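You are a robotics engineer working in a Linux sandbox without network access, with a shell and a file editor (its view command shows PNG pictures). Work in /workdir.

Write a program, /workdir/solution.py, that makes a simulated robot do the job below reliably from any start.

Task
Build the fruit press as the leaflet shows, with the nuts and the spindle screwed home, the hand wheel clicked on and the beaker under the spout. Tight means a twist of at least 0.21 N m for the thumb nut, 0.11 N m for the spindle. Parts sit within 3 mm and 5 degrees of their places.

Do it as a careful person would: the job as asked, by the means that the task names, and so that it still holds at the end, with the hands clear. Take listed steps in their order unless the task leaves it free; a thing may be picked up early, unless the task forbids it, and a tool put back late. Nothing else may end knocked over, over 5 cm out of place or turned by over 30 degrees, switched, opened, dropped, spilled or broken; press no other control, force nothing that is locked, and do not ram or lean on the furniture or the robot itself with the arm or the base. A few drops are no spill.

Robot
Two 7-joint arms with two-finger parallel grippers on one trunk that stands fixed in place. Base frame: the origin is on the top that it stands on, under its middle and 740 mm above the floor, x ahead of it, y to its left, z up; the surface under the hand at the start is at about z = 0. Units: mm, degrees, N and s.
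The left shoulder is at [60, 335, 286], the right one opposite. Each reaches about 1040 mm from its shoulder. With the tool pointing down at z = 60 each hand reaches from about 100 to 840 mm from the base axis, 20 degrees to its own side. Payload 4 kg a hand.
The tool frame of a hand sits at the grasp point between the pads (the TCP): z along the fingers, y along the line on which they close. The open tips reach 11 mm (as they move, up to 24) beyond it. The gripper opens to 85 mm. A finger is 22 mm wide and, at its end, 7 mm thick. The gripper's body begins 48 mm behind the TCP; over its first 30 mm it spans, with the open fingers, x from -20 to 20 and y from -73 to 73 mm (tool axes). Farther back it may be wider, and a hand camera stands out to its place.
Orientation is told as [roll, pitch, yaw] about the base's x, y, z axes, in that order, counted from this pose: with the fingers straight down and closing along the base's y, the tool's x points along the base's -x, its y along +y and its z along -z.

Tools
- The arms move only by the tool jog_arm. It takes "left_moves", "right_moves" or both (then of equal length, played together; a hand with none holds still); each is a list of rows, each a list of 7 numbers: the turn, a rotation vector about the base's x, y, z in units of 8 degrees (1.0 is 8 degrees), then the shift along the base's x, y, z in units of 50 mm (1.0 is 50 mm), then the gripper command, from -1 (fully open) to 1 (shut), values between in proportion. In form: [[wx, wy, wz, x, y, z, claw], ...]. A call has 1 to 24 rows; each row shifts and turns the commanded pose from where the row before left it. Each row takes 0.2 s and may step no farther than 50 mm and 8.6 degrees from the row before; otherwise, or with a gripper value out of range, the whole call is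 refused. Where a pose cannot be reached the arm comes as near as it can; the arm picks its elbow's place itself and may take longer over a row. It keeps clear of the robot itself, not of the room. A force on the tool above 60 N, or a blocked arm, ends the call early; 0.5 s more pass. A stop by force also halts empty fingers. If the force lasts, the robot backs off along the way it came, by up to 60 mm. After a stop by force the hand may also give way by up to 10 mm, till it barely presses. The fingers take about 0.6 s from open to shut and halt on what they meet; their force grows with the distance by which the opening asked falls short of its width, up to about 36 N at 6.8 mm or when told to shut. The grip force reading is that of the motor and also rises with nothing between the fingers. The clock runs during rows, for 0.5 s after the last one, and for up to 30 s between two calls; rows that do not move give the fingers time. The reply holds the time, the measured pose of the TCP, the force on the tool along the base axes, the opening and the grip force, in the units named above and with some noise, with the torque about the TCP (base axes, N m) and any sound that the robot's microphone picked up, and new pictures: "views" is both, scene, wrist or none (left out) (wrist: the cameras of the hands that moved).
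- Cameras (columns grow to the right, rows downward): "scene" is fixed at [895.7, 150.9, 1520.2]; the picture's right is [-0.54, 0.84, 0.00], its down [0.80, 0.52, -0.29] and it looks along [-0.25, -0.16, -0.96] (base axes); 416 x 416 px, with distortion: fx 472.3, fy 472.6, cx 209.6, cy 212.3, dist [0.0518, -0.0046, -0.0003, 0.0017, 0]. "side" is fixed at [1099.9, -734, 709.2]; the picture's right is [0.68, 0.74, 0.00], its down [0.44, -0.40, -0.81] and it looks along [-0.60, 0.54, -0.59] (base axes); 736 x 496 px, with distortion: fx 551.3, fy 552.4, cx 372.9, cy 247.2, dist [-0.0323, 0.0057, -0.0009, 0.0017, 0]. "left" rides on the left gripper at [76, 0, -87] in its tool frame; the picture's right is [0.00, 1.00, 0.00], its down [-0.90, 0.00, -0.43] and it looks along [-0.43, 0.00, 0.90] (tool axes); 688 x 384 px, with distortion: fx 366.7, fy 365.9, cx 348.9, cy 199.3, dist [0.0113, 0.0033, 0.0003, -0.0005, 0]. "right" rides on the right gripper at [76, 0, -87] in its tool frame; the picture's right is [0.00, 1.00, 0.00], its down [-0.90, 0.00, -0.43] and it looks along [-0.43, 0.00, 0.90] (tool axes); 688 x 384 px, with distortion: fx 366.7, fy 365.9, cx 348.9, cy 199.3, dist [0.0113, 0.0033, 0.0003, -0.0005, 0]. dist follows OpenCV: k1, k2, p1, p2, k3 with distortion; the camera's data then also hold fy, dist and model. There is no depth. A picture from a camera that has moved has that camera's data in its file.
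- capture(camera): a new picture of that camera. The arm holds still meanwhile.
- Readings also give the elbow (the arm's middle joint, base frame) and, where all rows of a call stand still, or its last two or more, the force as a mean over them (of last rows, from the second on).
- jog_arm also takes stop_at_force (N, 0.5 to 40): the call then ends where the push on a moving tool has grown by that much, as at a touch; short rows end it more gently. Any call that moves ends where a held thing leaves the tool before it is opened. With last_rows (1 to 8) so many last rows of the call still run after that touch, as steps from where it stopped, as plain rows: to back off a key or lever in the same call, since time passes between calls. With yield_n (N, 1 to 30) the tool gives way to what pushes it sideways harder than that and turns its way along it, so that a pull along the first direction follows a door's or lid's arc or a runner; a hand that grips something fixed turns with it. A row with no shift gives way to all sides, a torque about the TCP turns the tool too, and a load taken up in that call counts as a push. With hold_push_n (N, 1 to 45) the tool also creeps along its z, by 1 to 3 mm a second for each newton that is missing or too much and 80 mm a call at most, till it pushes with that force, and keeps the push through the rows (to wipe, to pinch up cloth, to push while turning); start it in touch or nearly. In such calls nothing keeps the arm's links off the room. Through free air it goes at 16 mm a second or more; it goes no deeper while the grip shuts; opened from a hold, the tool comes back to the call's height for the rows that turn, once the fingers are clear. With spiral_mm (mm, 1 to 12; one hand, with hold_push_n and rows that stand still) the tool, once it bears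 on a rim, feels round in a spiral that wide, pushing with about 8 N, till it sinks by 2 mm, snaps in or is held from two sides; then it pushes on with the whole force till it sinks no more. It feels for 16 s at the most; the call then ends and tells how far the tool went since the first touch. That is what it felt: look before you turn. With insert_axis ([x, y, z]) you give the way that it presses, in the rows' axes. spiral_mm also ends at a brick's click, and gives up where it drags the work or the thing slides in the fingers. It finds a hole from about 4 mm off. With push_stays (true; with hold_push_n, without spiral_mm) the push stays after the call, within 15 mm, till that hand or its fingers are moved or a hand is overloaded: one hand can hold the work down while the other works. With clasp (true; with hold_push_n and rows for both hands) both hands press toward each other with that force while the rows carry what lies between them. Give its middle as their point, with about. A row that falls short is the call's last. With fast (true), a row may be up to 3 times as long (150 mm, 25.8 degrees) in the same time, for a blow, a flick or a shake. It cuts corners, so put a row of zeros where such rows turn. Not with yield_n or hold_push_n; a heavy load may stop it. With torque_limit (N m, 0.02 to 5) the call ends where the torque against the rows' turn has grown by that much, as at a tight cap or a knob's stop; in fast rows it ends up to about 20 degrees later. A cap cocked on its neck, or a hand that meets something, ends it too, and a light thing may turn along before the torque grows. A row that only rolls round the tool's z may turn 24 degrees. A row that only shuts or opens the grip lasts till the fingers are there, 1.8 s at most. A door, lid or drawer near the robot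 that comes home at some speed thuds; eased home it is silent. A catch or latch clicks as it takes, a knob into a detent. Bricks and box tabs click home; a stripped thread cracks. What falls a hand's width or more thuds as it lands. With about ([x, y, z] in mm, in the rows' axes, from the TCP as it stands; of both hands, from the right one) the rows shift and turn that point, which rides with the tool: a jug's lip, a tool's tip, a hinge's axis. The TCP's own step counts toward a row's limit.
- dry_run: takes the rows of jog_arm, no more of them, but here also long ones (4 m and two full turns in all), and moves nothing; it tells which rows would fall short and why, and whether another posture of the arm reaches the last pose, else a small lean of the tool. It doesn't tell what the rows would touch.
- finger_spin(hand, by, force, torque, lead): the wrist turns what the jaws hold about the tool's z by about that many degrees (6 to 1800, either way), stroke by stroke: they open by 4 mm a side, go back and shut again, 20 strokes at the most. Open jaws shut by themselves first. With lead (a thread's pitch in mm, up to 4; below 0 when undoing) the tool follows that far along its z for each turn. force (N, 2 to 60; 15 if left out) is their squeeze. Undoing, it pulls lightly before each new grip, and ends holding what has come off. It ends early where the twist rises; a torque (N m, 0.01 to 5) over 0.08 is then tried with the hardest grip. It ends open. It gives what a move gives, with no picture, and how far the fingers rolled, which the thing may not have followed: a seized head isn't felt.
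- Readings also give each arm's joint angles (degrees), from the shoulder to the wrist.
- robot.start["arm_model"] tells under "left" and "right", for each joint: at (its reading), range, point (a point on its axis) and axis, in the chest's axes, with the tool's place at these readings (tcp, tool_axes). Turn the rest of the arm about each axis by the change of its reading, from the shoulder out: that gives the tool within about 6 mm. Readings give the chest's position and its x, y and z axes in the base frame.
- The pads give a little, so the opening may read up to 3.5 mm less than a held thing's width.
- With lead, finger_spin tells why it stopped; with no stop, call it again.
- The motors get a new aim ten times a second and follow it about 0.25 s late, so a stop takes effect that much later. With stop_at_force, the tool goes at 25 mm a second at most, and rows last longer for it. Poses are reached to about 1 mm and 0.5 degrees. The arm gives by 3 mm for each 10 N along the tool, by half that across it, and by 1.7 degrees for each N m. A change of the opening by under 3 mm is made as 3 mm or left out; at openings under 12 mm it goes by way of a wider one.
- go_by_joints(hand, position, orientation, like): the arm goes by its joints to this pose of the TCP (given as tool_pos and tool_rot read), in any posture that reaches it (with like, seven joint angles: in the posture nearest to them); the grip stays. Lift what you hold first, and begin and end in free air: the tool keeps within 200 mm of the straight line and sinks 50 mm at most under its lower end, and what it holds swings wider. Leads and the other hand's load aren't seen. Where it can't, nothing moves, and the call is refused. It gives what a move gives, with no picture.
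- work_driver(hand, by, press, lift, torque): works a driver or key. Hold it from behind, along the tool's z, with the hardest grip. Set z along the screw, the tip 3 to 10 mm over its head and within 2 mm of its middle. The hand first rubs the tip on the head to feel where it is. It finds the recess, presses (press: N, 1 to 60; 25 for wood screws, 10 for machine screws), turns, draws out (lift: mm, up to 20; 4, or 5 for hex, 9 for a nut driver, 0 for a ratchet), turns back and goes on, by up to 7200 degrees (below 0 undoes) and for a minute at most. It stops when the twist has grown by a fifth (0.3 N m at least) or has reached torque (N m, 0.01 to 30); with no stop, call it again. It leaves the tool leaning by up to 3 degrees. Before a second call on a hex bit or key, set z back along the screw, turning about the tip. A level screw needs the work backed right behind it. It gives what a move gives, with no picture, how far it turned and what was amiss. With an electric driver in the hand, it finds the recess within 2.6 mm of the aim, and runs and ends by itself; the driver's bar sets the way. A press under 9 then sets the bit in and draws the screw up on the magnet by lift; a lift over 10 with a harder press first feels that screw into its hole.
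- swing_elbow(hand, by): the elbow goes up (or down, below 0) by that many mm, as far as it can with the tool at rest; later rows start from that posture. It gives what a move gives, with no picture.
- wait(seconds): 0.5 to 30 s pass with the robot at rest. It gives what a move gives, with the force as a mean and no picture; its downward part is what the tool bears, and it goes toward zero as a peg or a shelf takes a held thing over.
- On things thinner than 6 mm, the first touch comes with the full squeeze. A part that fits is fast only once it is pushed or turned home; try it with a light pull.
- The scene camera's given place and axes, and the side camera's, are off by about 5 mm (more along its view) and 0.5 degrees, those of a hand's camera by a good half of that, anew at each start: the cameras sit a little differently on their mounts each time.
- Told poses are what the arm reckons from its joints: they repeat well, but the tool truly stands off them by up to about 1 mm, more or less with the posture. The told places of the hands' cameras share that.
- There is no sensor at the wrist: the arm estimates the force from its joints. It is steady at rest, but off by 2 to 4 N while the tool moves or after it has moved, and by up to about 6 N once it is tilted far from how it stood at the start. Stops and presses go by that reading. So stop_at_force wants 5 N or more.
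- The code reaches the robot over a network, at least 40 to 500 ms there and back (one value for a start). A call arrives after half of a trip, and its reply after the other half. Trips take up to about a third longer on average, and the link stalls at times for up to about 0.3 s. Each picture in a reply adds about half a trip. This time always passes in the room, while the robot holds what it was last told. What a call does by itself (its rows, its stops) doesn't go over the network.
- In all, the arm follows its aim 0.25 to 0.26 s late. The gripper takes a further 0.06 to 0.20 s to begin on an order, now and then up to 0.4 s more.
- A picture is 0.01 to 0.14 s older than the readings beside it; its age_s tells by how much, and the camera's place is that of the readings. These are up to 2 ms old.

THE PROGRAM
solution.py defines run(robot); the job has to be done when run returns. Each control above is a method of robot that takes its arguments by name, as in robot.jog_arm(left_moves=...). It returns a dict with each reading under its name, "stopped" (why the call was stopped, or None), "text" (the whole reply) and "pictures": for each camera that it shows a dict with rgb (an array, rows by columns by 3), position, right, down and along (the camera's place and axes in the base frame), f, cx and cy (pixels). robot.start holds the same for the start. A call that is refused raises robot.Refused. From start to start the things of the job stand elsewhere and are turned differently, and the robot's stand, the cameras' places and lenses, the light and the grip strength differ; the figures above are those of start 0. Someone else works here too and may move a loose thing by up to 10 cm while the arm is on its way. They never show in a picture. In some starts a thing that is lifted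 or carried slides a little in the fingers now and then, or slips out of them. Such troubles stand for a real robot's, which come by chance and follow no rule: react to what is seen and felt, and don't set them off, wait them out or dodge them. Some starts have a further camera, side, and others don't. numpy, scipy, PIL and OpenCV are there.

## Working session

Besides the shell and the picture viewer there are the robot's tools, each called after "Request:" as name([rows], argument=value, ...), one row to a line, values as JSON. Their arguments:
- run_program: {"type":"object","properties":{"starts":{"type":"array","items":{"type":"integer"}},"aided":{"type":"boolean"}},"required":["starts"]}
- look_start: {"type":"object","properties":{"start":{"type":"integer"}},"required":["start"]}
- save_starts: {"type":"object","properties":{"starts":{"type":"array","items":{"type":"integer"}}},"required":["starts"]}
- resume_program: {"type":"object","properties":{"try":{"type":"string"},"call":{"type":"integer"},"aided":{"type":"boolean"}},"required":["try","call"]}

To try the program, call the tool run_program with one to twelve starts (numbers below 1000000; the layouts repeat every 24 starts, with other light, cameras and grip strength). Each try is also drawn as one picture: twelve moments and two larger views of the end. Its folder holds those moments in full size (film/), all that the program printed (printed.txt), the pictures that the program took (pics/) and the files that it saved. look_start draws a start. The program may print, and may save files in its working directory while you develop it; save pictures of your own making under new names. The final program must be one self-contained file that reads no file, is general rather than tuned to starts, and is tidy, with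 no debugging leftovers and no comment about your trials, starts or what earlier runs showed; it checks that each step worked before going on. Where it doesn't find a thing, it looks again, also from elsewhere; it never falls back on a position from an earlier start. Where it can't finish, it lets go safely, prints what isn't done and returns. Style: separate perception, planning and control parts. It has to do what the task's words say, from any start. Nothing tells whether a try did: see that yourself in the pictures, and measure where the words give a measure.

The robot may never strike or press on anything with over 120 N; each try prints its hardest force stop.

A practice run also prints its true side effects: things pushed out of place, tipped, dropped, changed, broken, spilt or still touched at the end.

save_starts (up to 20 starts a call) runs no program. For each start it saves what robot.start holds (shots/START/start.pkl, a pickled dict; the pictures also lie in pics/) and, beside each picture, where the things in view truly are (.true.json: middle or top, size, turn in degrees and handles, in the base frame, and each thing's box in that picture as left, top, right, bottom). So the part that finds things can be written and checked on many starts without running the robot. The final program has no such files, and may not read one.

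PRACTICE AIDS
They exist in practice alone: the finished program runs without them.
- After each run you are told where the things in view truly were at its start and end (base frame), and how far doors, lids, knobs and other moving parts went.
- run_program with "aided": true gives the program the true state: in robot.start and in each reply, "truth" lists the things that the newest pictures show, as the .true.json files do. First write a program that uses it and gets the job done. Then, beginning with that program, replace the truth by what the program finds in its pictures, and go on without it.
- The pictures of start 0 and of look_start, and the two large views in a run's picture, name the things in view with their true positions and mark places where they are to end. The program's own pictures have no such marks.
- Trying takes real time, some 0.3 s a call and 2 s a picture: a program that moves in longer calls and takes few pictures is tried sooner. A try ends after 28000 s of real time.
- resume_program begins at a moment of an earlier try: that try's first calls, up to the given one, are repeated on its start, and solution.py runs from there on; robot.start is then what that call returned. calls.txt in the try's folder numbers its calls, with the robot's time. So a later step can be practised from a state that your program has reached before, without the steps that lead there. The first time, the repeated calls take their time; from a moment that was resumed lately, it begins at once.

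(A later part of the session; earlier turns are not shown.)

```bash
cd /workdir/dev; ls; wc -l src/*; cat build.py; cat ed.py; cat lg.sh
```

```text
base.py
build.py
e1.py
e10.py
e11.py
e12.py
e2.py
e3.py
e4.py
e5.py
e6.py
e7.py
e8.py
e9.py
ed.py
ex1.py
ex10.py
ex2.py
ex3.py
ex4.py
ex5.py
ex6.py
ex7.py
ex8.py
ex9.py
fake.py
final_a.py
hooks.py
kin0.py
lg.sh
lib.py
lx.sh
mc.py
meas.py
mont.py
rp.py
sh.sh
src
src_v1
src_v2
src_v3
src_v4
src_v5
src_v6
t1.py
t10.py
t11.py
t12.py
t13.py
t14.py
t15.py
t16.py
t17.py
t18.py
t19.py
t2.py
t20.py
t21.py
t22.py
t23.py
t24.py
t25.py
t26.py
t27.py
t28.py
t29.py
t3.py
t30.py
t31.py
t4.py
t40.py
t41.py
t42.py
t43.py
t44.py
t45.py
t46.py
t47.py
t48.py
t49.py
t5.py
t50.py
t51.py
t51b.py
t52.py
t53.py
t54.py
t6.py
t60.py
t61.py
t62.py
t63.py
t64.py
t65.py
t7.py
t70.py
t71.py
t72.py
t73.py
t74.py
t75.py
t76.py
t77.py
t78.py
t79.py
t8.py
t9.py
   293 src/10_geometry.py
   229 src/20_kit.py
   784 src/30_perception.py
   529 src/40_planning.py
   222 src/50_control.py
   473 src/60_job.py
  2530 total
"""build.py [final] [stop=N] [resume=RUN:CALL] [extra.py ...]"""
import glob,sys,pickle,base64
parts=[open(f).read().rstrip('\n') for f in sorted(glob.glob('/workdir/dev/src/[0-9]*.py'))]
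if 'final' in sys.argv: parts=['\n'.join(l for l in p.split('\n') if not l.lstrip().startswith('debug(')) for p in parts]
else:
    parts.append(open('/workdir/dev/hooks.py').read())
    for a in sys.argv[1:]:
        if a.startswith('stop='): parts.append('STOP_AFTER='+a[5:])
        elif a.startswith('resume='):
            r,c=a[7:].split(':'); s=pickle.load(open(glob.glob(f'/workdir/runs/{r}*/dump.pkl')[0],'rb'))['states'][int(c)]
            parts.append('RESUME=(%s,%r)'%(c,base64.b64encode(pickle.dumps(s))))
        else: parts.append(open(a).read())
open('/workdir/solution.py','w').write('\n\n\n'.join(parts)+'\n')
compile(open('/workdir/solution.py').read(),'s','exec')
def sub(path, old, new, count=1):
    path = {'G':'10_geometry','K':'20_kit','P':'30_perception','L':'40_planning','C':'50_control','J':'60_job'}.get(path, path)
    path = f'/workdir/dev/src/{path}.py' if path[0].isdigit() else path
    s = open(path).read()
    assert s.count(old) >= 1, (path, old)
    open(path, 'w').write(s.replace(old, new, count))
#!/bin/bash
# lg.sh RUN from to : log lines between calls
f=$(ls -d /workdir/runs/$1* | head -1)/log.txt
awk -v a=$2 -v b=$3 '/^[0-9]+ /{n=$1} n>=a&&n<=b' $f | tr -d "'" | sed 's/, /,/g; s/  */ /g; s/\[ /[/g; s/{views: wrist}/LOOK/; s/stop_at_force: /f/' | cut -c1-${4:-200}
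```

```bash
cd /workdir/dev; cat src/30_perception.py
```

```text
# ======================================================================================
# Perception: things are found by their colours and then placed exactly by their edges.
# ======================================================================================

class View:
    """A picture, freed of distortion, and the pose of its camera (x right, y down, z along)."""

    def __init__(self, picture, mount=None, hand=None):
        self.lens = np.array([[picture["f"], 0, picture["cx"]],
                              [0, picture.get("fy", picture["f"]), picture["cy"]], [0, 0, 1.0]])
        rgb = np.asarray(picture["rgb"], np.float32)
        size = rgb.shape[1], rgb.shape[0]
        distortion = np.array(picture.get("dist", np.zeros(5)), float)
        maps = cv2.initUndistortRectifyMap(self.lens, distortion, None, self.lens, size, cv2.CV_32FC1)
        self.rgb = cv2.remap(rgb, *maps, cv2.INTER_CUBIC, borderMode=cv2.BORDER_REPLICATE).clip(0, 255)
        axes = np.array([picture["right"], picture["down"], picture["along"]], float).T
        self.told = shift(*picture["position"])
        self.told[:3, :3] = Rotation.from_matrix(axes).as_matrix()
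        self.pose = self.told if mount is None else self.told @ mount
        self.doubt = 2.0 if mount is None else 0.0      # about the camera's height
        self.hand = hand

    def project(self, points):
        local = moved(inverse(self.pose), points)
        return (local / np.maximum(local[:, 2:], 1.0) @ self.lens.T)[:, :2]

    def rays(self, pixels):
        local = np.c_[pixels, np.ones(len(pixels))] @ inverse(self.lens).T
        return unit(local) @ self.pose[:3, :3].T

    def shows(self, points, border=3):
        pixels = self.project(points)
        ahead = (points - self.pose[:3, 3]) @ self.pose[:3, 2] > 20
        limit = np.array(self.rgb.shape[1::-1]) - 1 - border
        return ahead & (pixels >= border).all(1) & (pixels <= limit).all(1)

    def cast(self, things, pixels):
        """For each pixel: the distance to the first surface, its normal and its material."""
        origin, directions = self.pose[:3, 3], self.rays(pixels)
        depth = origin[2] / np.maximum(-directions[:, 2], 1e-3)
        normal = np.tile([0.0, 0.0, 1.0], (len(pixels), 1))
        material = np.full(len(pixels), "table", object)
        for thing in list(things) + ([self.hand] if self.hand else []):
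            eye, local = moved(inverse(thing.pose), origin), directions @ thing.pose[:3, :3]
            for solid in thing.shape.solids:
                toward = solid.middle - eye
                near = np.flatnonzero(toward @ toward - (local @ toward) ** 2 < solid.radius ** 2)
                if len(near) and solid.material != "camera":
                    distance, facing = solid.cast(eye, local[near])
                    first = distance < depth[near]
                    hit = near[first]
                    depth[hit], material[hit] = distance[first], solid.material
                    normal[hit] = facing[first] @ thing.pose[:3, :3].T
        return depth, normal, material


class Camera:
    """What has been learnt of a camera: how it sits on its mount, and how it tints its pictures."""

    TABLE_TINT = np.array([-0.09, 0.0, 0.02])       # red, green and blue over green, as logarithms

    def __init__(self):
        self.mount = None
        self.casts = []

    def view(self, picture, hand=None):
        """A picture with its colours set right, by the look of the table in it and in those before."""
        view = View(picture, self.mount, hand)
        table = np.mgrid[250:750:8, -600:700:8, 0:1].reshape(3, -1).T
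        columns, rows = view.project(table[view.shows(table)]).round().astype(int).T
        colours = view.rgb[rows, columns]
        tints = np.log(colours[(colours.max(1) < 245) & (colours.sum(1) > 150)] + 6)
        if len(tints) > 600:
            bluest = tints[np.argsort(tints[:, 0] - tints[:, 2])[:len(tints) // 2]]
            self.casts.append(np.median(bluest - bluest[:, 1:2], axis=0) - self.TABLE_TINT)
        if self.casts:
            view.rgb *= np.exp(-np.median(self.casts, axis=0))
        return view


# How red, warm, rich in colour, dark and unlike the bluish table each material looks.
LOOKS = {"table": (0, 0, 0, 0, 0), "hand": (0, 0, 0, 0, 0), "steel": (0, 0, 0, 0, 0.6),
         "black": (0, 0, 0, 0.4, 0.6), "red": (1, 0, 0, 0, 0.6), "enamel": (1, 0, 0, 0, 0.6),
         "pale": (0, 1, 0, 0, 0.6), "paper": (0, 1, 0, 0, 0.6),
         "wood": (0, 1, 1, 0, 0.6), "brass": (0, 1, 1, 0, 0.6)}


def looks_of(materials):
    return np.array([LOOKS[material] for material in materials], float).reshape(-1, 5)


def traits(rgb):
    """The looks of some colours."""
    red, green, blue = np.moveaxis(rgb + 6, -1, 0)
    rosy, sunny = (red - green) / (red + green), (green - blue) / (green + blue)
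    redness = ramp(rosy - 0.45 * sunny, 0.06, 0.22)
    warmth, richness = ramp(rosy + sunny, -0.03, 0.12), ramp(sunny, 0.12, 0.45)
    return np.stack([redness, warmth * (1 - redness), richness * (1 - redness),
                     -np.log(red + green + blue), ramp(rosy, -0.09, 0.07)], -1)


def sample(image, pixels):
    pixels = pixels.astype(np.float32)
    return cv2.remap(image, pixels[..., 0], pixels[..., 1], cv2.INTER_LINEAR,
                     borderMode=cv2.BORDER_REPLICATE)


class Outline:
    """The edges of some things that a view should show, and the picture's edges across them."""

    STEP = 0.5

    def __init__(self, view, things, others, reach):
        self.view = view
        self._choose(things, list(things) + list(others))
        self.offsets = np.arange(-reach, reach + 0.1, self.STEP)
        self.peaks = self.fine = np.zeros((0, len(self.offsets)))
        if len(self.points):
            self._measure(reach)

    def _choose(self, things, scene):
        view = self.view
        points = np.vstack([moved(t.pose, t.shape.edges[0]) for t in things])
        spans = np.vstack([t.shape.edges[1] @ t.pose[:3, :3].T * t.shape.edges[2][:, None] for t in things])
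        inside = view.shows(points)
        points, spans = points[inside], spans[inside]
        pixels = view.project(points)
        run = view.project(points + spans) - pixels
        across = unit(run) @ [[0, 1], [-1, 0]]
        (depth_a, normal_a, side_a), (depth_b, normal_b, side_b) = (
            view.cast(scene, pixels + offset * across) for offset in (-0.03, 0.03))
        visible = np.abs(np.minimum(depth_a, depth_b) - norm(points - view.pose[:3, 3], axis=1)) < 1.5
        sharp = (np.abs(depth_a - depth_b) > 4) | ((normal_a * normal_b).sum(1) < 0.8)
        keep = np.flatnonzero(visible & ((side_a != side_b) | sharp & (side_a != "enamel")))
        for offset in (-3, 3):
            keep = keep[view.cast(scene, pixels[keep] + offset * across[keep])[2] != "hand"]
        self.points, self.pixels, self.across = points[keep], pixels[keep], across[keep]
        self.contrast = looks_of(side_b[keep]) - looks_of(side_a[keep])
        self.weights = np.minimum(norm(run[keep], axis=1) / 3, 1.5)
        self.weights *= np.where(self.contrast.any(1), 1.0, 0.5)
        self.contrast[self.contrast[:, 1] == 0, 2] = 0      # in the shade, pale wood looks rich too

    def _measure(self, reach):
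        offsets = np.arange(-reach - 2, reach + 2.1, self.STEP)
        line = self.pixels[:, None] + offsets[:, None] * self.across[:, None]
        along = (self.across @ [[0, 1], [-1, 0]])[:, None]
        colours = np.mean([sample(self.view.rgb, line + side * along) for side in (-1, 0, 1)], axis=0)
        slope = norm(colours[:, 5:-1] - colours[:, 1:-5], axis=2)
        before, here, after = slope[:, :-2], slope[:, 1:-1], slope[:, 2:]
        change = traits(colours[:, 8:]) - traits(colours[:, :-8])
        size = (self.contrast ** 2).sum(1)[:, None]
        agreement = np.einsum("nsk,nk->ns", change, self.contrast) / np.maximum(size, 1)
        agreement = np.where(size > 0, np.interp(agreement, [-0.1, 0.0, 0.3], [0.0, 0.25, 1.0]), 1.0)
        glare = ramp(np.maximum(colours[:, 8:, 1], colours[:, :-8, 1]), 235, 250)
        agreement = np.maximum(agreement, 0.8 * glare)
        self.peaks = np.where((here >= before) & (here > after), ramp(here, 7, 35) * agreement, 0.0)
        bend = np.minimum(before - 2 * here + after, -1e-6)
        self.fine = self.offsets + self.STEP * np.clip((before - after) / (2 * bend), -0.5, 0.5)

    def rates(self, frame):
        """Pixels across each edge for each mm and degree that the things move in a frame."""
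        camera = self.view.pose
        local = moved(inverse(camera), self.points)
        flat = self.across * np.diag(self.view.lens)[:2] / local[:, 2:]
        pull = np.c_[flat, -(flat * local[:, :2]).sum(1) / local[:, 2]] @ camera[:3, :3].T
        twist = np.radians(np.cross(self.points - frame[:3, 3], pull))
        return np.c_[pull @ frame[:3, :3], twist @ frame[:3, :3]]

    def backing(self, blur):
        """How well the picture backs each edge at each offset."""
        backing = self.peaks.copy()
        for lag in range(1, int(2.5 * blur / self.STEP) + 1):
            faded = self.peaks * np.exp(-0.5 * (lag * self.STEP / blur) ** 2)
            backing[:, lag:] = np.maximum(backing[:, lag:], faded[:, :-lag])
            backing[:, :-lag] = np.maximum(backing[:, :-lag], faded[:, lag:])
        backing[:, [0, -1]] = 0
        return backing

    def score(self, backing, shifts):
        """The backing of all edges together, under each column of shifts."""
        columns = np.clip((shifts - self.offsets[0]) / self.STEP + 0.5, 0, len(self.offsets) - 1)
        return self.weights @ np.take_along_axis(backing, columns.astype(int), axis=1)

    def matches(self, shifts, blur):
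        """Where the picture's edge lies across each edge, and how far that is to be trusted."""
        backing = self.peaks * np.exp(-0.5 * ((self.fine - shifts[:, None]) / blur) ** 2)
        best = np.arange(len(backing)), backing.argmax(1)
        return self.fine[best], backing[best] * self.weights


@dataclass
class Fit:
    motion: np.ndarray      # takes the expected poses to the found ones
    support: float          # the share of the expected edges that the pictures show
    extent: float           # how much edge was to be seen

    @property
    def weight(self):
        """How much more edge speaks for the fit than against it."""
        return (self.support - 0.4) * self.extent


def support_of(thing, outlines, trust):
    """The share of a thing's edges that is backed. The sides of a slender thing fit anywhere along it."""
    weights = np.concatenate([outline.weights for outline in outlines])
    support = trust.sum() / weights.sum()
    if not thing.shape.slender:
        return support
    crosswise = np.concatenate([unit(outline.rates(thing.pose)[:, :3])[:, 1] ** 2 for outline in outlines])
    return min(support, 3.2 * (trust @ crosswise + 0.6) / (weights @ crosswise + 1))


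def fit(views, things, others, frame, spread):
    """Moves things together, about a frame and within a spread of its six freedoms, onto their edges."""
    spread = np.array(spread, float)
    chance = np.random.default_rng(0)
    found = np.zeros(6)
    for scale in (1.0, 0.35, 0.0, 0.0):
        motion = frame @ nudge(found) @ inverse(frame)
        placed = carried(motion, things)
        sway = scale * (spread[:3].max() + np.radians(spread[3:].max()) * things[0].shape.radius)
        outlines = []
        for view in views:
            pixels_per_mm = view.lens[0, 0] / norm(placed[0].middle - view.pose[:3, 3])
            outlines.append(Outline(view, placed, others, int(min(4 + 2.5 * sway * pixels_per_mm, 40))))
        extent = sum(outline.weights.sum() for outline in outlines)
        if extent < 3:
            return Fit(np.eye(4), 0.0, extent)
        rates = [outline.rates(motion @ frame) * spread for outline in outlines]
        prior = found / np.maximum(spread, 1e-9)
        step = np.zeros(6)
        for width, blur in [(1.0, 1.6), (0.4, 1.1), (0.15, 0.8)] if scale else []:
            backings = [outline.backing(blur) for outline in outlines]
            scans = [np.outer(np.linspace(-2.5, 2.5, 101), freedom) for freedom in np.eye(6)[spread > 0]]
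            for batch in [chance.normal(size=(1200, 6)) * width * 1.2] + scans:
                trials = step + scale * np.vstack([np.zeros(6), batch])
                merit = sum(outline.score(backing, rate @ trials.T)
                            for outline, backing, rate in zip(outlines, backings, rates)) / extent
                step = trials[np.argmax(merit - 0.005 * ((prior + trials) ** 2).sum(1))]
        for blur in (1.2, 1.0, 0.8, 0.8):
            normal, pull, trusts = np.eye(6), -prior, []
            for outline, rate in zip(outlines, rates):
                offsets, trust = outline.matches(rate @ step, blur)
                normal = normal + rate.T @ (rate * trust[:, None])
                pull = pull + rate.T @ (offsets * trust)
                trusts.append(trust)
            step = np.linalg.solve(normal, pull)
        found = found + step * spread
    return Fit(frame @ nudge(found) @ inverse(frame), support_of(placed[0], outlines, np.concatenate(trusts)), extent)


def colour_of(material):
    """The trait that tells a material from the table, or None."""
    return next((trait for trait in (0, 1, 3) if LOOKS[material][trait]), None)


class Evidence:
    """What a view shows outside the known things: traits of colour, and edges by their direction."""

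    DIRECTIONS = 8

    def __init__(self, view, known):
        self.view = view
        height, width = view.rgb.shape[:2]
        grid = np.stack(np.meshgrid(np.arange(2, width, 4), np.arange(2, height, 4)), -1)
        free = (view.cast(known, grid.reshape(-1, 2))[2] == "table").reshape(grid.shape[:2])
        free = cv2.resize(cv2.erode(free.astype(np.uint8), np.ones((2, 2))), (width, height))
        smooth = cv2.GaussianBlur(view.rgb, (0, 0), 0.8)
        seen = traits(smooth)
        dark = seen[..., 3] - np.percentile(seen[..., 3], 30)
        seen[..., 3] = ramp(dark, 0.15, 0.9) * (1 - seen[..., [0, 2]].max(2))
        self.layers = [seen[..., trait] * free for trait in range(4)]
        right, down = (cv2.Sobel(smooth, -1, *order) / 8 for order in ((1, 0), (0, 1)))
        for angle in np.arange(self.DIRECTIONS) * np.pi / self.DIRECTIONS:
            x, y = unit(view.pose[:2, :2].T @ [np.cos(angle), np.sin(angle)]).astype(np.float32)
            slope = norm(x * right + y * down, axis=2) - norm(y * right - x * down, axis=2)
            self.layers.append(cv2.dilate(ramp(slope, 4, 20), np.ones((2, 2))) * free)

    def plan(self, layer, height, origin, cell, size):
        """A layer as a map of the level plane at some height."""
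        plane = np.array([[cell, 0, origin[0]], [0, cell, origin[1]], [0, 0, height], [0, 0, 1]])
        camera = self.view.lens @ inverse(self.view.pose)[:3]
        return cv2.warpPerspective(self.layers[layer].astype(np.float32), camera @ plane, size,
< truncated lines 284-510 >
...       rotations = (Rotation.random(tries, chance) if free else
                     spins(chance.uniform(0, 2 * np.pi, (tries, 1))) * Rotation.from_matrix(rest[:3, :3]))
        places = (chance.choice(self.cells, tries, p=weights / weights.sum())
                  - rotations.apply(chance.choice(skin, tries)))
        if not free:
            places[:, 2] = moved(rest, shape.middle)[2]
        points = turned(rotations, skin[:30]) + places[:, None]
        best = scattered(self.likeness[self.index(points)].mean(1) - self.unrest(points), places, kept // 4)[:kept]
        rotations, places = rotations[best], places[best]
        merits, levers = merit(rotations, places), (shape.size.sum() - shape.size) / 2.5
        for stride in np.geomspace(6, 0.7, rounds):
            twists, shifts = chance.normal(size=(2, *places.shape)) * stride
            if free:
                trial = rotations * Rotation.from_rotvec(twists / levers), places + shifts / 2
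            else:
                trial = spins(twists / shape.radius) * rotations, places + shifts * [0.5, 0.5, 0]
            gained = merit(*trial)
            better = gained > merits
            merits[better], places[better] = gained[better], trial[1][better]
            rotations = Rotation.from_quat(np.where(better[:, None], trial[0].as_quat(), rotations.as_quat()))
        poses = []
        for index in scattered(merits, places, kept // 8):
            pose = shift(*places[index]) @ turn(*rotations[index].as_rotvec(degrees=True)) @ shift(*-shape.middle)
            if len(poses) < count and all(shape.unlike(pose, other) > 3.5 for _, other in poses):
                poses.append((merits[index], pose))
        return poses


def free_fit(views, part, known, reach):
    """Fits a part in all its freedoms, within a few times `reach` of where it is thought to be."""
    sways = np.minimum(np.degrees(2.5 * reach / (part.shape.size.sum() - part.shape.size)), 3 * reach)
    sways[2] *= bool(KINDS[part.name].period)
    return fit(views, [part], known, part.pose @ shift(*part.shape.middle), (reach, reach, reach, *sways))


def hunt(views, part, colours, known, place, guesses):
    """The likeliest pose of a part that may lie anyhow round a place, with a merit that is positive if it is there."""
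    shape, palette = part.shape, palette_of(colours)
    volume = Volume([Clues(view, palette, known) for view in views], known, place)
    chance_support, need = (0.25, 12) if shape.material == "steel" else (0.36, min(0.6 * shape.radius, 35))

    def fitted(pose, reach):
        found = free_fit(views, part.at(pose), known, reach)
        pose = found.motion @ pose
        skin = moved(pose, shape.skin)
        taken = any(np.mean(other.distance(skin) < 2) > 0.4 for other in known if other.shape is shape)
        return (found.support * (not taken) - volume.unrest(skin) - chance_support) * found.extent - need, pose

    poses = volume.poses(shape, 10)
    for tilt in KINDS[part.name].tilts:
        poses += volume.poses(shape, 3, shape.lying(tilt))
    top = max(merit for merit, _ in poses)
    starts = [pose for merit, pose in poses if merit >= min(0.3 * top, top)] + guesses
    _, pose = max((fitted(pose, 3) for pose in starts), key=lambda pair: pair[0])
    middle = shift(*moved(pose, shape.middle))
    starts = [shape.flipped(pose, axis) for axis in range(3)]
    angles = range(0, 360, 45) if shape.radius < 40 else [0]
    starts += [middle @ turn(z=angle) @ inverse(middle) @ pose for angle in angles]
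    return max((fitted(pose, 2) for pose in starts), key=lambda pair: pair[0])


def calibrate(views, thing, others):
    """How a hand's camera really sits on its mount, and the pose of the thing that the views show."""
    mount, pose = np.eye(4), thing.pose
    for spread in ((6, 6, 4, 0.4, 0.4, 2), (1, 1, 1, 0.3, 0.3, 0.5)):
        placed = thing.at(pose)
        frame = centre_frame(placed)
        sightings = []
        for view in views:
            view.pose = view.told @ mount
            found = fit([view], [placed], others, frame, spread)
            if found.support > 0.4:
                sightings.append((view.told, inverse(view.pose) @ found.motion @ frame))
        if len(sightings) < 3:
            return None

        def placing(values):
            return frame @ nudge([values[6], values[7], 0, 0, 0, values[8]])

        def misfit(values):
            errors = [values[:6] / [3, 3, 3, 0.3, 0.3, 0.3], values[6:] / 20]
            for told, seen in sightings:
                offset, rotation = step_between(placing(values), told @ nudge(values[:6]) @ seen)
                errors += [offset / [0.35, 0.35, 0.7], rotation / [0.25, 0.25, 0.15]]
            return np.concatenate(errors)

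        values = least_squares(misfit, np.zeros(9), loss="soft_l1", f_scale=2.0).x
        mount, pose = nudge(values[:6]), placing(values) @ inverse(frame) @ pose
    for view in views:
        view.pose = view.told @ mount
    return mount, pose


class Scene:
    """What is known of the things on the table."""

    ON_TABLE = "base", "rack", "beam", "black hoop", "brass hoop", "plunger", "block", "beaker", "wheel", "nut", "nut"

    def __init__(self):
        self.things = [Thing(name, KINDS[name].shape, np.eye(4), lost=True) for name in self.ON_TABLE]
        self.things += [Thing(seat.name, KINDS[seat.name].shape, seat.pose, self.named(host), seat.hover)
                        for host, seats in HOLDERS.items() for seat in seats]
        self.base = self.named("base")
        self.fixtures = []
        self.colours = defaultdict(list)    # in which each kind of part has lately been seen
        self.ground = []                    # points at which things have stood, and so of the table
        self.misses = Counter()             # of each thing by a close look, since the last transfer that went well

    def named(self, name):
        return next(thing for thing in self.things if thing.name == name)

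    def lost_standing(self):
        """The lost things that can stand on the table by themselves."""
        return [thing for thing in self.things if thing.lost and thing.name in self.ON_TABLE]

    def known(self, *without):
        return [thing for thing in self.things + self.fixtures
                if not thing.lost and not (thing.host and thing.host.lost) and thing not in without]

    def group(self, thing):
        """A thing and all that stands in it."""
        return [thing] + [rider for rider in self.things if rider.host is thing]

    def parts(self, *without):
        return [thing for thing in self.known(*self.fixtures, *without) if KINDS[thing.name].grasps]

    def open_steps(self):
        done = [thing.built for thing in self.things]
        return [seat for seat in STEPS if seat not in done]

    def holder_seats(self, part):
        return [(self.named(name), seat) for name, seats in HOLDERS.items() for seat in seats if seat.name == part.name]

    def touches_press(self, part):
        return any(thing.distance(part.skin).min() < 6 for thing in self.group(self.base) if thing is not part)

    def missing(self):
        """A lost thing that has not been looked for yet, or one without which the next step cannot be done."""
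        name = self.open_steps()[0].name
        spares = [thing for thing in self.things if thing.name == name and not thing.built]
        needed = [self.base] + ([] if set(spares) & set(self.known()) else [part.host or part for part in spares])
        return next((thing for thing in self.things if thing.lost and not thing.sought),
                    next((thing for thing in needed if thing.lost), None))

    def lose(self, thing):
        thing.host, thing.lift, thing.built, thing.lost, thing.sought = None, 30.0, None, True, False

    def shove(self, thing, motion):
        for member in self.group(thing):
            member.pose = motion @ member.pose

    def period(self, thing):
        return 360 if thing.fallen else KINDS[thing.name].period

    def strictness(self, thing):
        """Of a thing that keeps being missed at close range and then found again, less has to show."""
        return np.clip(1.2 - 0.2 * self.misses[thing], 0.6, 1.0)

    def note_colours(self, view, things):
        for part in {thing.name: thing for thing in things if KINDS[thing.name].grasps}.values():
            colours = colours_of(view, part, self.known(part))
            if len(colours) > 10:
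                self.colours[part.name] = self.colours[part.name][-7:] + [colours]

    def track(self, view, thing, sway):
        """Places a thing on the table anew if the view shows it about where it was. Returns whether it does."""
        group = self.group(thing)
        found = slide_fit(view, group, self.known(*group), sway, self.period(thing))
        need = {"steel": 0.25, "enamel": 0.33}.get(thing.shape.material, 0.42)      # shiny things show less edge
        if found.support < need * self.strictness(thing) or found.extent < 15:
            return False
        self.shove(thing, found.motion)
        self.note_colours(view, [thing])
        return True

    def refine(self, view, part, frame, spread, need, guesses=()):
        """Places one part anew, near its pose or, less likely, near some others. Returns whether the view shows it."""
        starts = [part.pose, *guesses]
        fits = [fit([view], [part.at(start)], self.known(part), frame, spread) for start in starts]
        best = np.argmax([(found.support - (0.3 if index else 0.2)) * found.extent for index, found in enumerate(fits)])
        if fits[best].support < need * self.strictness(part):
            return False
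        part.pose = fits[best].motion @ starts[best]
        self.note_colours(view, [part])
        return True

    def face(self, views, thing):
        """Gives a thing that looks much the same from both ends a half turn, if the views speak for it."""
        group = self.group(thing)
        half_turn = thing.pose @ turn(z=180) @ inverse(thing.pose)
        both = [[slide_fit(view, carried(start, group), self.known(*group), 4, 360) for view in views]
                for start in (np.eye(4), half_turn)]
        ahead, behind = (sum(found.weight for found in fits) for fits in both)
        if behind > ahead:
            self.shove(thing, max(both[1], key=lambda found: found.weight).motion @ half_turn)

    def find(self, views, thing):
        """Looks all over the table for a lost thing that stands on it."""
        x, y = self.base.middle[:2]
        area = (150, 900, -700, 700) if self.base.lost else (x - 540, x + 540, y - 540, y + 540)
        upright = inverse(thing.pose)
        merit, motion = search(views, carried(upright, self.group(thing)), self.known(), area, KINDS[thing.name].period)
        debug("find", thing.name, round(merit, 2), None if motion is None else motion[:2, 3].round())
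        if merit > 0.5:
            self.shove(thing, motion @ upright)
            thing.lost = False
            if self.period(thing) == 360:
                self.face(views, thing)
            self.ground += list(thing.corners[:, :2])
            for view in views * (thing is not self.base):
                self.note_colours(view, self.group(thing))

    def find_leaflet(self, views):
        """Looks for the leaflet, which stands somewhere behind the press."""
        x, y, _ = moved(self.base.pose, [-190, -200, 0])
        leaflet = Thing("leaflet", LEAFLET, turn(z=heading(self.base.pose) - 35))
        merit, motion = search(views, [leaflet], [self.base], (x - 350, x + 350, y - 350, y + 350), 70)
        debug("find leaflet", round(merit, 2), None if motion is None else (inverse(self.base.pose) @ motion)[:2, 3].round())
        if merit > 0.45:
            self.fixtures = carried(motion, [leaflet])

    def track_leaflet(self, views):
        for leaflet in self.fixtures:
            found = fit(views, [leaflet], self.known(leaflet), centre_frame(leaflet), (8, 8, 0, 0, 0, 1))
            if found.support > 0.45 and found.extent > 100:
                leaflet.pose = found.motion @ leaflet.pose

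    def hunt(self, views, part, place):
        """Looks round a place for a lost thing; a part that has been seen before may lie anyhow."""
        if not self.colours[part.name]:
            self.find(views, part)
            return
        steps = [seat for seat in self.open_steps() if seat.name == part.name == self.open_steps()[0].name]
        seats = [(self.base, seat) for seat in steps] + self.holder_seats(part)
        guesses = [part.pose] + [host.pose @ seat.pose for host, seat in seats]
        guesses = [pose for pose in guesses if norm(pose[:2, 3] - place[:2]) < 120]
        merit, pose = hunt(views, part, np.vstack(self.colours[part.name]), self.known(), place, guesses)
        debug("hunt", part.name, round(merit), part.at(pose).middle.round(), round(part.at(pose).tilt))
        if merit < 0:
            return
        kind = KINDS[part.name]
        part.pose, part.lost = part.shape.flipped(pose, 0) if kind.reversible and pose[2, 2] < 0 else pose, False
        if 0 in kind.tilts and abs(part.pose[2, 3]) < 3.5 and np.radians(part.tilt) * part.shape.radius < 3:
            part.pose = centre_frame(part) @ shift(z=-part.middle[2])
        for seat in steps:
            home = self.base.pose @ seat.pose
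            home = shift(z=np.clip(part.pose[2, 3] - home[2, 3], 0, seat.thread)) @ home
            if part.shape.unlike(part.pose, home) < 2.5:
                part.pose, part.host, part.lift = home, self.base, seat.hover
                part.built = None if seat.thread or seat.clicks else seat

    def check(self, views, *but):
        """Takes all things for lost that the views should show where they were, and do not. Returns them."""
        gone = []
        for thing in self.known(*self.fixtures, *but):
            group = self.group(thing)
            showing = [view for view in views if Outline(view, group, self.known(*group), 1).weights.sum() > 15
                       and view.shows(thing.corners).all()]
            showing.sort(key=lambda view: norm(view.pose[:3, 3] - thing.middle))
            if showing and not thing.host and not any(self.track(view, thing, 4) for view in showing):
                self.lose(thing)
                gone.append(thing)
        return gone

    def check_staves(self, views, *but):
        """Takes the staves for lost that no longer stand in their slots, unless a hoop holds them. Returns them."""
        gone = []
        for stave in self.known(*but):
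            if stave.name == "stave" and stave.host and not self.named("black hoop").built:
                found = free_fit(views, stave, self.known(stave), 1)
                displaced = STAVE.unlike(found.motion @ stave.pose, stave.pose) > 5
                if found.extent > 80 and (found.support < 0.42 or displaced):
                    self.lose(stave)
                    gone.append(stave)
        return gone
```

```bash
cd /workdir/dev; sed -n 282,512p src/30_perception.py
```

```text
        camera = self.view.lens @ inverse(self.view.pose)[:3]
        return cv2.warpPerspective(self.layers[layer].astype(np.float32), camera @ plane, size,
                                   flags=cv2.INTER_LINEAR | cv2.WARP_INVERSE_MAP)


def colour_probes(things, chance):
    """The trait of the things' main colour, points on them that have it, and points beside them."""
    trait = colour_of(things[0].shape.material)
    skin = np.vstack([thing.skin for thing in things])
    cover = [moved(thing.pose, solid.skin(4.0)) for thing in things for solid in thing.shape.solids
             if colour_of(solid.material) != trait]
    if cover and trait is not None:
        cover = np.vstack(cover)
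        gap, nearest = cKDTree(cover[:, :2]).query(skin[:, :2])
        skin = skin[(gap > 3) | (cover[nearest, 2] < skin[:, 2] - 5)]
    angles = chance.uniform(0, 2 * np.pi, len(skin))
    beside = skin + 9 * np.c_[np.cos(angles), np.sin(angles), np.zeros(len(skin))]
    beside = beside[cKDTree(skin[:, :2]).query(beside[:, :2])[0] > 5]
    return trait, chance.choice(skin, 80), chance.choice(beside, 40)


def edge_probes(things, chance):
    """Points on the edges that the things show from above, and the bearings across them."""
    above = View({"rgb": np.zeros((400, 400, 3)), "position": [*things[0].middle[:2], 3000], "f": 3000,
                  "cx": 200, "cy": 200, "right": [1, 0, 0], "down": [0, -1, 0], "along": [0, 0, -1]})
    outline = Outline(above, things, [], 1)
    chosen = chance.choice(len(outline.points), 100, p=outline.weights / outline.weights.sum())
    return outline.points[chosen], -bearing(outline.across[chosen].T)


def sweep(evidence, things, area, period, count):
    """The likeliest motions that shift and turn some things together within an area (x0, x1, y0, y1)."""
    cell = 2.5
    chance = np.random.default_rng(0)
    middle = things[0].middle[:2]
    trait, inside, beside = colour_probes(things, chance)
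    edges, bearings = edge_probes(things, chance)
    points = np.vstack([inside, beside, edges]) - [*middle, 0]
    share = 0.0 if trait is None else 0.4
    weights = np.r_[np.full(len(inside), share / len(inside)), np.full(len(beside), -0.8 * share / len(beside)),
                    np.full(len(edges), (1 - share) / len(edges))].astype(np.float32)
    heights = np.round(points[:, 2] / 3) * 3
    radius = norm(points[:, :2], axis=1).max()
    pad = int(radius / cell) + 2
    columns, rows = int((area[1] - area[0]) / cell), int((area[3] - area[2]) / cell)

    @lru_cache(maxsize=None)
    def plan(layer, height):
        origin = area[0] - pad * cell, area[2] - pad * cell
        return evidence.plan(layer, height, origin, cell, (columns + 2 * pad, rows + 2 * pad))

    best, best_angle = np.zeros((rows, columns), np.float32), np.zeros((rows, columns))
    for angle in np.arange(0, period, np.degrees(6 / radius)) if period else [0]:
        total = np.zeros_like(best)
        corners = np.round(spun(points[:, :2], angle) / cell).astype(int) + pad
        directions = np.round((bearings + angle) / 180 * evidence.DIRECTIONS) % evidence.DIRECTIONS
        layers = np.r_[np.full(len(inside) + len(beside), trait or 0), 4 + directions].astype(int)
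        for (column, row), layer, height, weight in zip(corners, layers, heights, weights):
            total += weight * plan(layer, height)[row:row + rows, column:column + columns]
        best_angle[total > best] = angle
        best = np.maximum(best, total)
    places = []
    while len(places) < count and best.max() > 0.15:
        row, column = np.unravel_index(best.argmax(), best.shape)
        place = shift(area[0] + column * cell, area[2] + row * cell) @ turn(z=best_angle[row, column])
        places.append((float(best[row, column]), place @ shift(*-middle)))
        cv2.circle(best, (int(column), int(row)), int(max(15, radius / 4) / cell), 0, -1)
    return places


def centre_frame(thing):
    return shift(*thing.middle) @ turn(z=heading(thing.pose))


def slide_fit(view, things, others, sway, period):
    """Fits things that stand or lie on the table, within a few times `sway` of where they are thought to be."""
    spin = min(np.degrees(2 * sway / things[0].shape.radius), 9) if period else 0
    if things[0].fallen:
        return fit([view], things, others, centre_frame(things[0]), (sway, sway, 0.6, 0.8, 0.8, spin))
    found = fit([view], things, others, centre_frame(things[0]), (sway, sway, view.doubt, 0, 0, spin))
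    found.motion[2, 3] = 0
    return found


def search(views, things, known, area, period):
    """The best match of things that stand together somewhere in an area: its merit and the motion there."""
    best = 0.0, None
    for view in views:
        for score, motion in sweep(Evidence(view, known), things, area, period, 3):
            if score < best[0] - 0.3:
                break
            found = slide_fit(view, carried(motion, things), known, 4, period)
            merit = (score + found.support) / 2
            if merit > best[0]:
                best = merit, found.motion @ motion
    return best


TINTS = 48, 48, 24


def tint_of(colours):
    """The cell of each colour in a table of hues and brightnesses."""
    red, green, blue = np.moveaxis(colours + 8, -1, 0)
    shares = (ramp((red - green) / (red + green), -0.2, 0.6), ramp((green - blue) / (green + blue), -0.25, 0.8),
              ramp(np.log(red + green + blue), 3.5, 6.7))
    return np.ravel_multi_index([(share * (size - 1)).round().astype(int) for share, size in zip(shares, TINTS)], TINTS)


def colours_of(view, thing, others):
    """The colours in which a view shows a thing."""
    points = thing.skin[view.shows(thing.skin)]
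    pixels = view.project(points)
    depth, normal, _ = view.cast([thing] + others, pixels)
    seen = (np.abs(depth - norm(points - view.pose[:3, 3], axis=1)) < 1) & ((normal * view.rays(pixels)).sum(1) < -0.3)
    return view.rgb[pixels[seen, 1].round().astype(int), pixels[seen, 0].round().astype(int)]


def palette_of(colours):
    """How common each tint is on a thing of some colours, in any shade, gloss and glare."""
    chance = np.random.default_rng(0)
    colours, size = chance.choice(colours, 30000), (30000, 1)
    shade, gloss = np.exp(chance.normal(-0.15, 0.35, size)), chance.exponential(11, size)
    glare = chance.uniform(0, 220, size) * (chance.random(size) < 0.15)
    counts = np.bincount(tint_of(np.minimum(colours * shade + gloss + glare, 255)), minlength=np.prod(TINTS))
    return gaussian_filter(counts.reshape(TINTS) / len(colours), (0.8, 0.8, 1.3), mode="nearest").ravel() + 2e-6


class Clues:
    """How much each pixel of a view, at half its size, looks like a stray part and unlike what should be there."""

    def __init__(self, view, palette, known):
        self.view = view
        self.colours = cv2.GaussianBlur(view.rgb, (0, 0), 0.7)[::2, ::2]
        size = self.colours.shape[:2]
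        depth, _, material = view.cast(known, 2 * np.indices(size).reshape(2, -1).T[:, ::-1])
        self.depth, material = depth.reshape(size), material.reshape(size)
        self.table = self._table_top(material == "table")
        material[(material == "table") & ~self.table] = "floor"
        tints, self.odds = tint_of(self.colours), np.zeros(size)
        for name in set(material.ravel()):
            here = material == name
            self.odds[here] = np.log(palette[tints[here]] / palette_of(self.colours[here])[tints[here]])
        self.odds = np.clip(self.odds / 1.5, -1.2, 1)

    def _table_top(self, free):
        """The table is the one large, light and convex thing."""
        light = self.colours[..., 2]
        top = cv2.erode((free & (light > 0.55 * np.percentile(light[free], 85))).astype(np.uint8), np.ones((5, 5)))
        _, labels, stats, _ = cv2.connectedComponentsWithStats(top)
        large = (top > 0) & (stats[labels, cv2.CC_STAT_AREA] > 0.1 * top.sum())
        outline = np.argwhere(large | ~free & (self.depth > 200))[:, ::-1]
        return cv2.dilate(cv2.fillConvexPoly(0 * top, cv2.convexHull(outline), 1), np.ones((5, 5))) > 0

    def at(self, points, layer):
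        """A layer's values where the view shows some points, and whether it does show them."""
        local = moved(inverse(self.view.pose), points)
        pixels = (local / np.maximum(local[..., 2:], 1.0) @ self.view.lens[1::-1].T / 2 + 0.5).astype(int)
        index = np.ravel_multi_index(np.moveaxis(pixels, -1, 0), layer.shape, mode="clip")
        shown = ((pixels > 0) & (pixels < layer.shape)).all(-1)
        shown &= norm(local, axis=-1) < self.depth.ravel()[index] + 4
        return layer.ravel()[index] * shown, shown


def scattered(merits, places, crowd):
    """The indices of some places, best first, with at most a crowd of them from any one patch of the table."""
    patches, order = Counter(), []
    for index in np.argsort(-merits)[:20000]:
        patch = tuple(places[index, :2] // 70)
        patches[patch] += 1
        if patches[patch] <= crowd:
            order.append(index)
    return order


class Volume:
    """The space round a place in which a stray part is sought."""

    CELL, SIZE = 4.0, (150, 150, 72)

    def __init__(self, clues, known, place):
        self.clues = clues
        self.origin = np.r_[place[:2] - self.CELL * np.array(self.SIZE[:2]) / 2, -8]
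        self.cells = self.origin + self.CELL * np.indices(self.SIZE).reshape(3, -1).T
        feet = self.cells[::self.SIZE[2]] * [1, 1, 0]
        votes = sum(2 * on_top.astype(int) - shown for on_top, shown in (clue.at(feet, clue.table) for clue in clues))
        self.room = self.cells[:, 2] + 100 * np.repeat(votes < 0, self.SIZE[2])
        for thing in known:
            corners = thing.corners
            near = ((self.cells > corners.min(0) - 12) & (self.cells < corners.max(0) + 12)).all(1)
            self.room[near] = np.minimum(self.room[near], thing.distance(self.cells[near]))
        self.likeness = np.mean([clue.at(self.cells, clue.odds)[0] for clue in clues], axis=0)

    def index(self, points):
        cells = ((points - self.origin) / self.CELL).round().astype(int)
        return np.ravel_multi_index(np.moveaxis(cells, -1, 0), self.SIZE, mode="clip")

    def unrest(self, points):
        """How badly each set of points sinks into what is known, or floats above it."""
        room = self.room[self.index(points)]
        return 0.3 * np.maximum(-room - 1.5, 0).mean(-1) + 0.02 * np.maximum(room.min(-1) - 3, 0)

    def merit(self, points, normals):
        """How well each set of surface points covers the pixels that look like the part."""
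        merit = -self.unrest(points)
        for clue in self.clues:
            facing = np.einsum("nki,ni->nk", normals, unit(clue.view.pose[:3, 3] - points[:, 0]))
            merit += 4 * (np.maximum(facing, 0) * clue.at(points, clue.odds)[0]).mean(1) / len(self.clues)
        return merit

    def poses(self, shape, count, rest=None):
        """The likeliest poses of a shape, lying anyhow or in one way on the table, each with its merit."""
        chance = np.random.default_rng(0)
        skin = chance.choice(shape.skin, 150)
        normals, skin = shape.normals(skin), skin - shape.middle
        free = rest is None
        tries, kept, rounds = (100000, 300, 250) if free else (10000, 40, 80)

        def turned(rotations, vectors):
            return vectors @ rotations.as_matrix().transpose(0, 2, 1)

        def merit(rotations, places):
            return self.merit(turned(rotations, skin) + places[:, None], turned(rotations, normals))

        def spins(angles):
            return Rotation.from_rotvec(angles * [0, 0, 1])

        weights = np.maximum(self.likeness - 0.1, 1e-3) ** 2 * (self.room > 0) * (self.room < 40)
        rotations = (Rotation.random(tries, chance) if free else
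                     spins(chance.uniform(0, 2 * np.pi, (tries, 1))) * Rotation.from_matrix(rest[:3, :3]))
        places = (chance.choice(self.cells, tries, p=weights / weights.sum())
```

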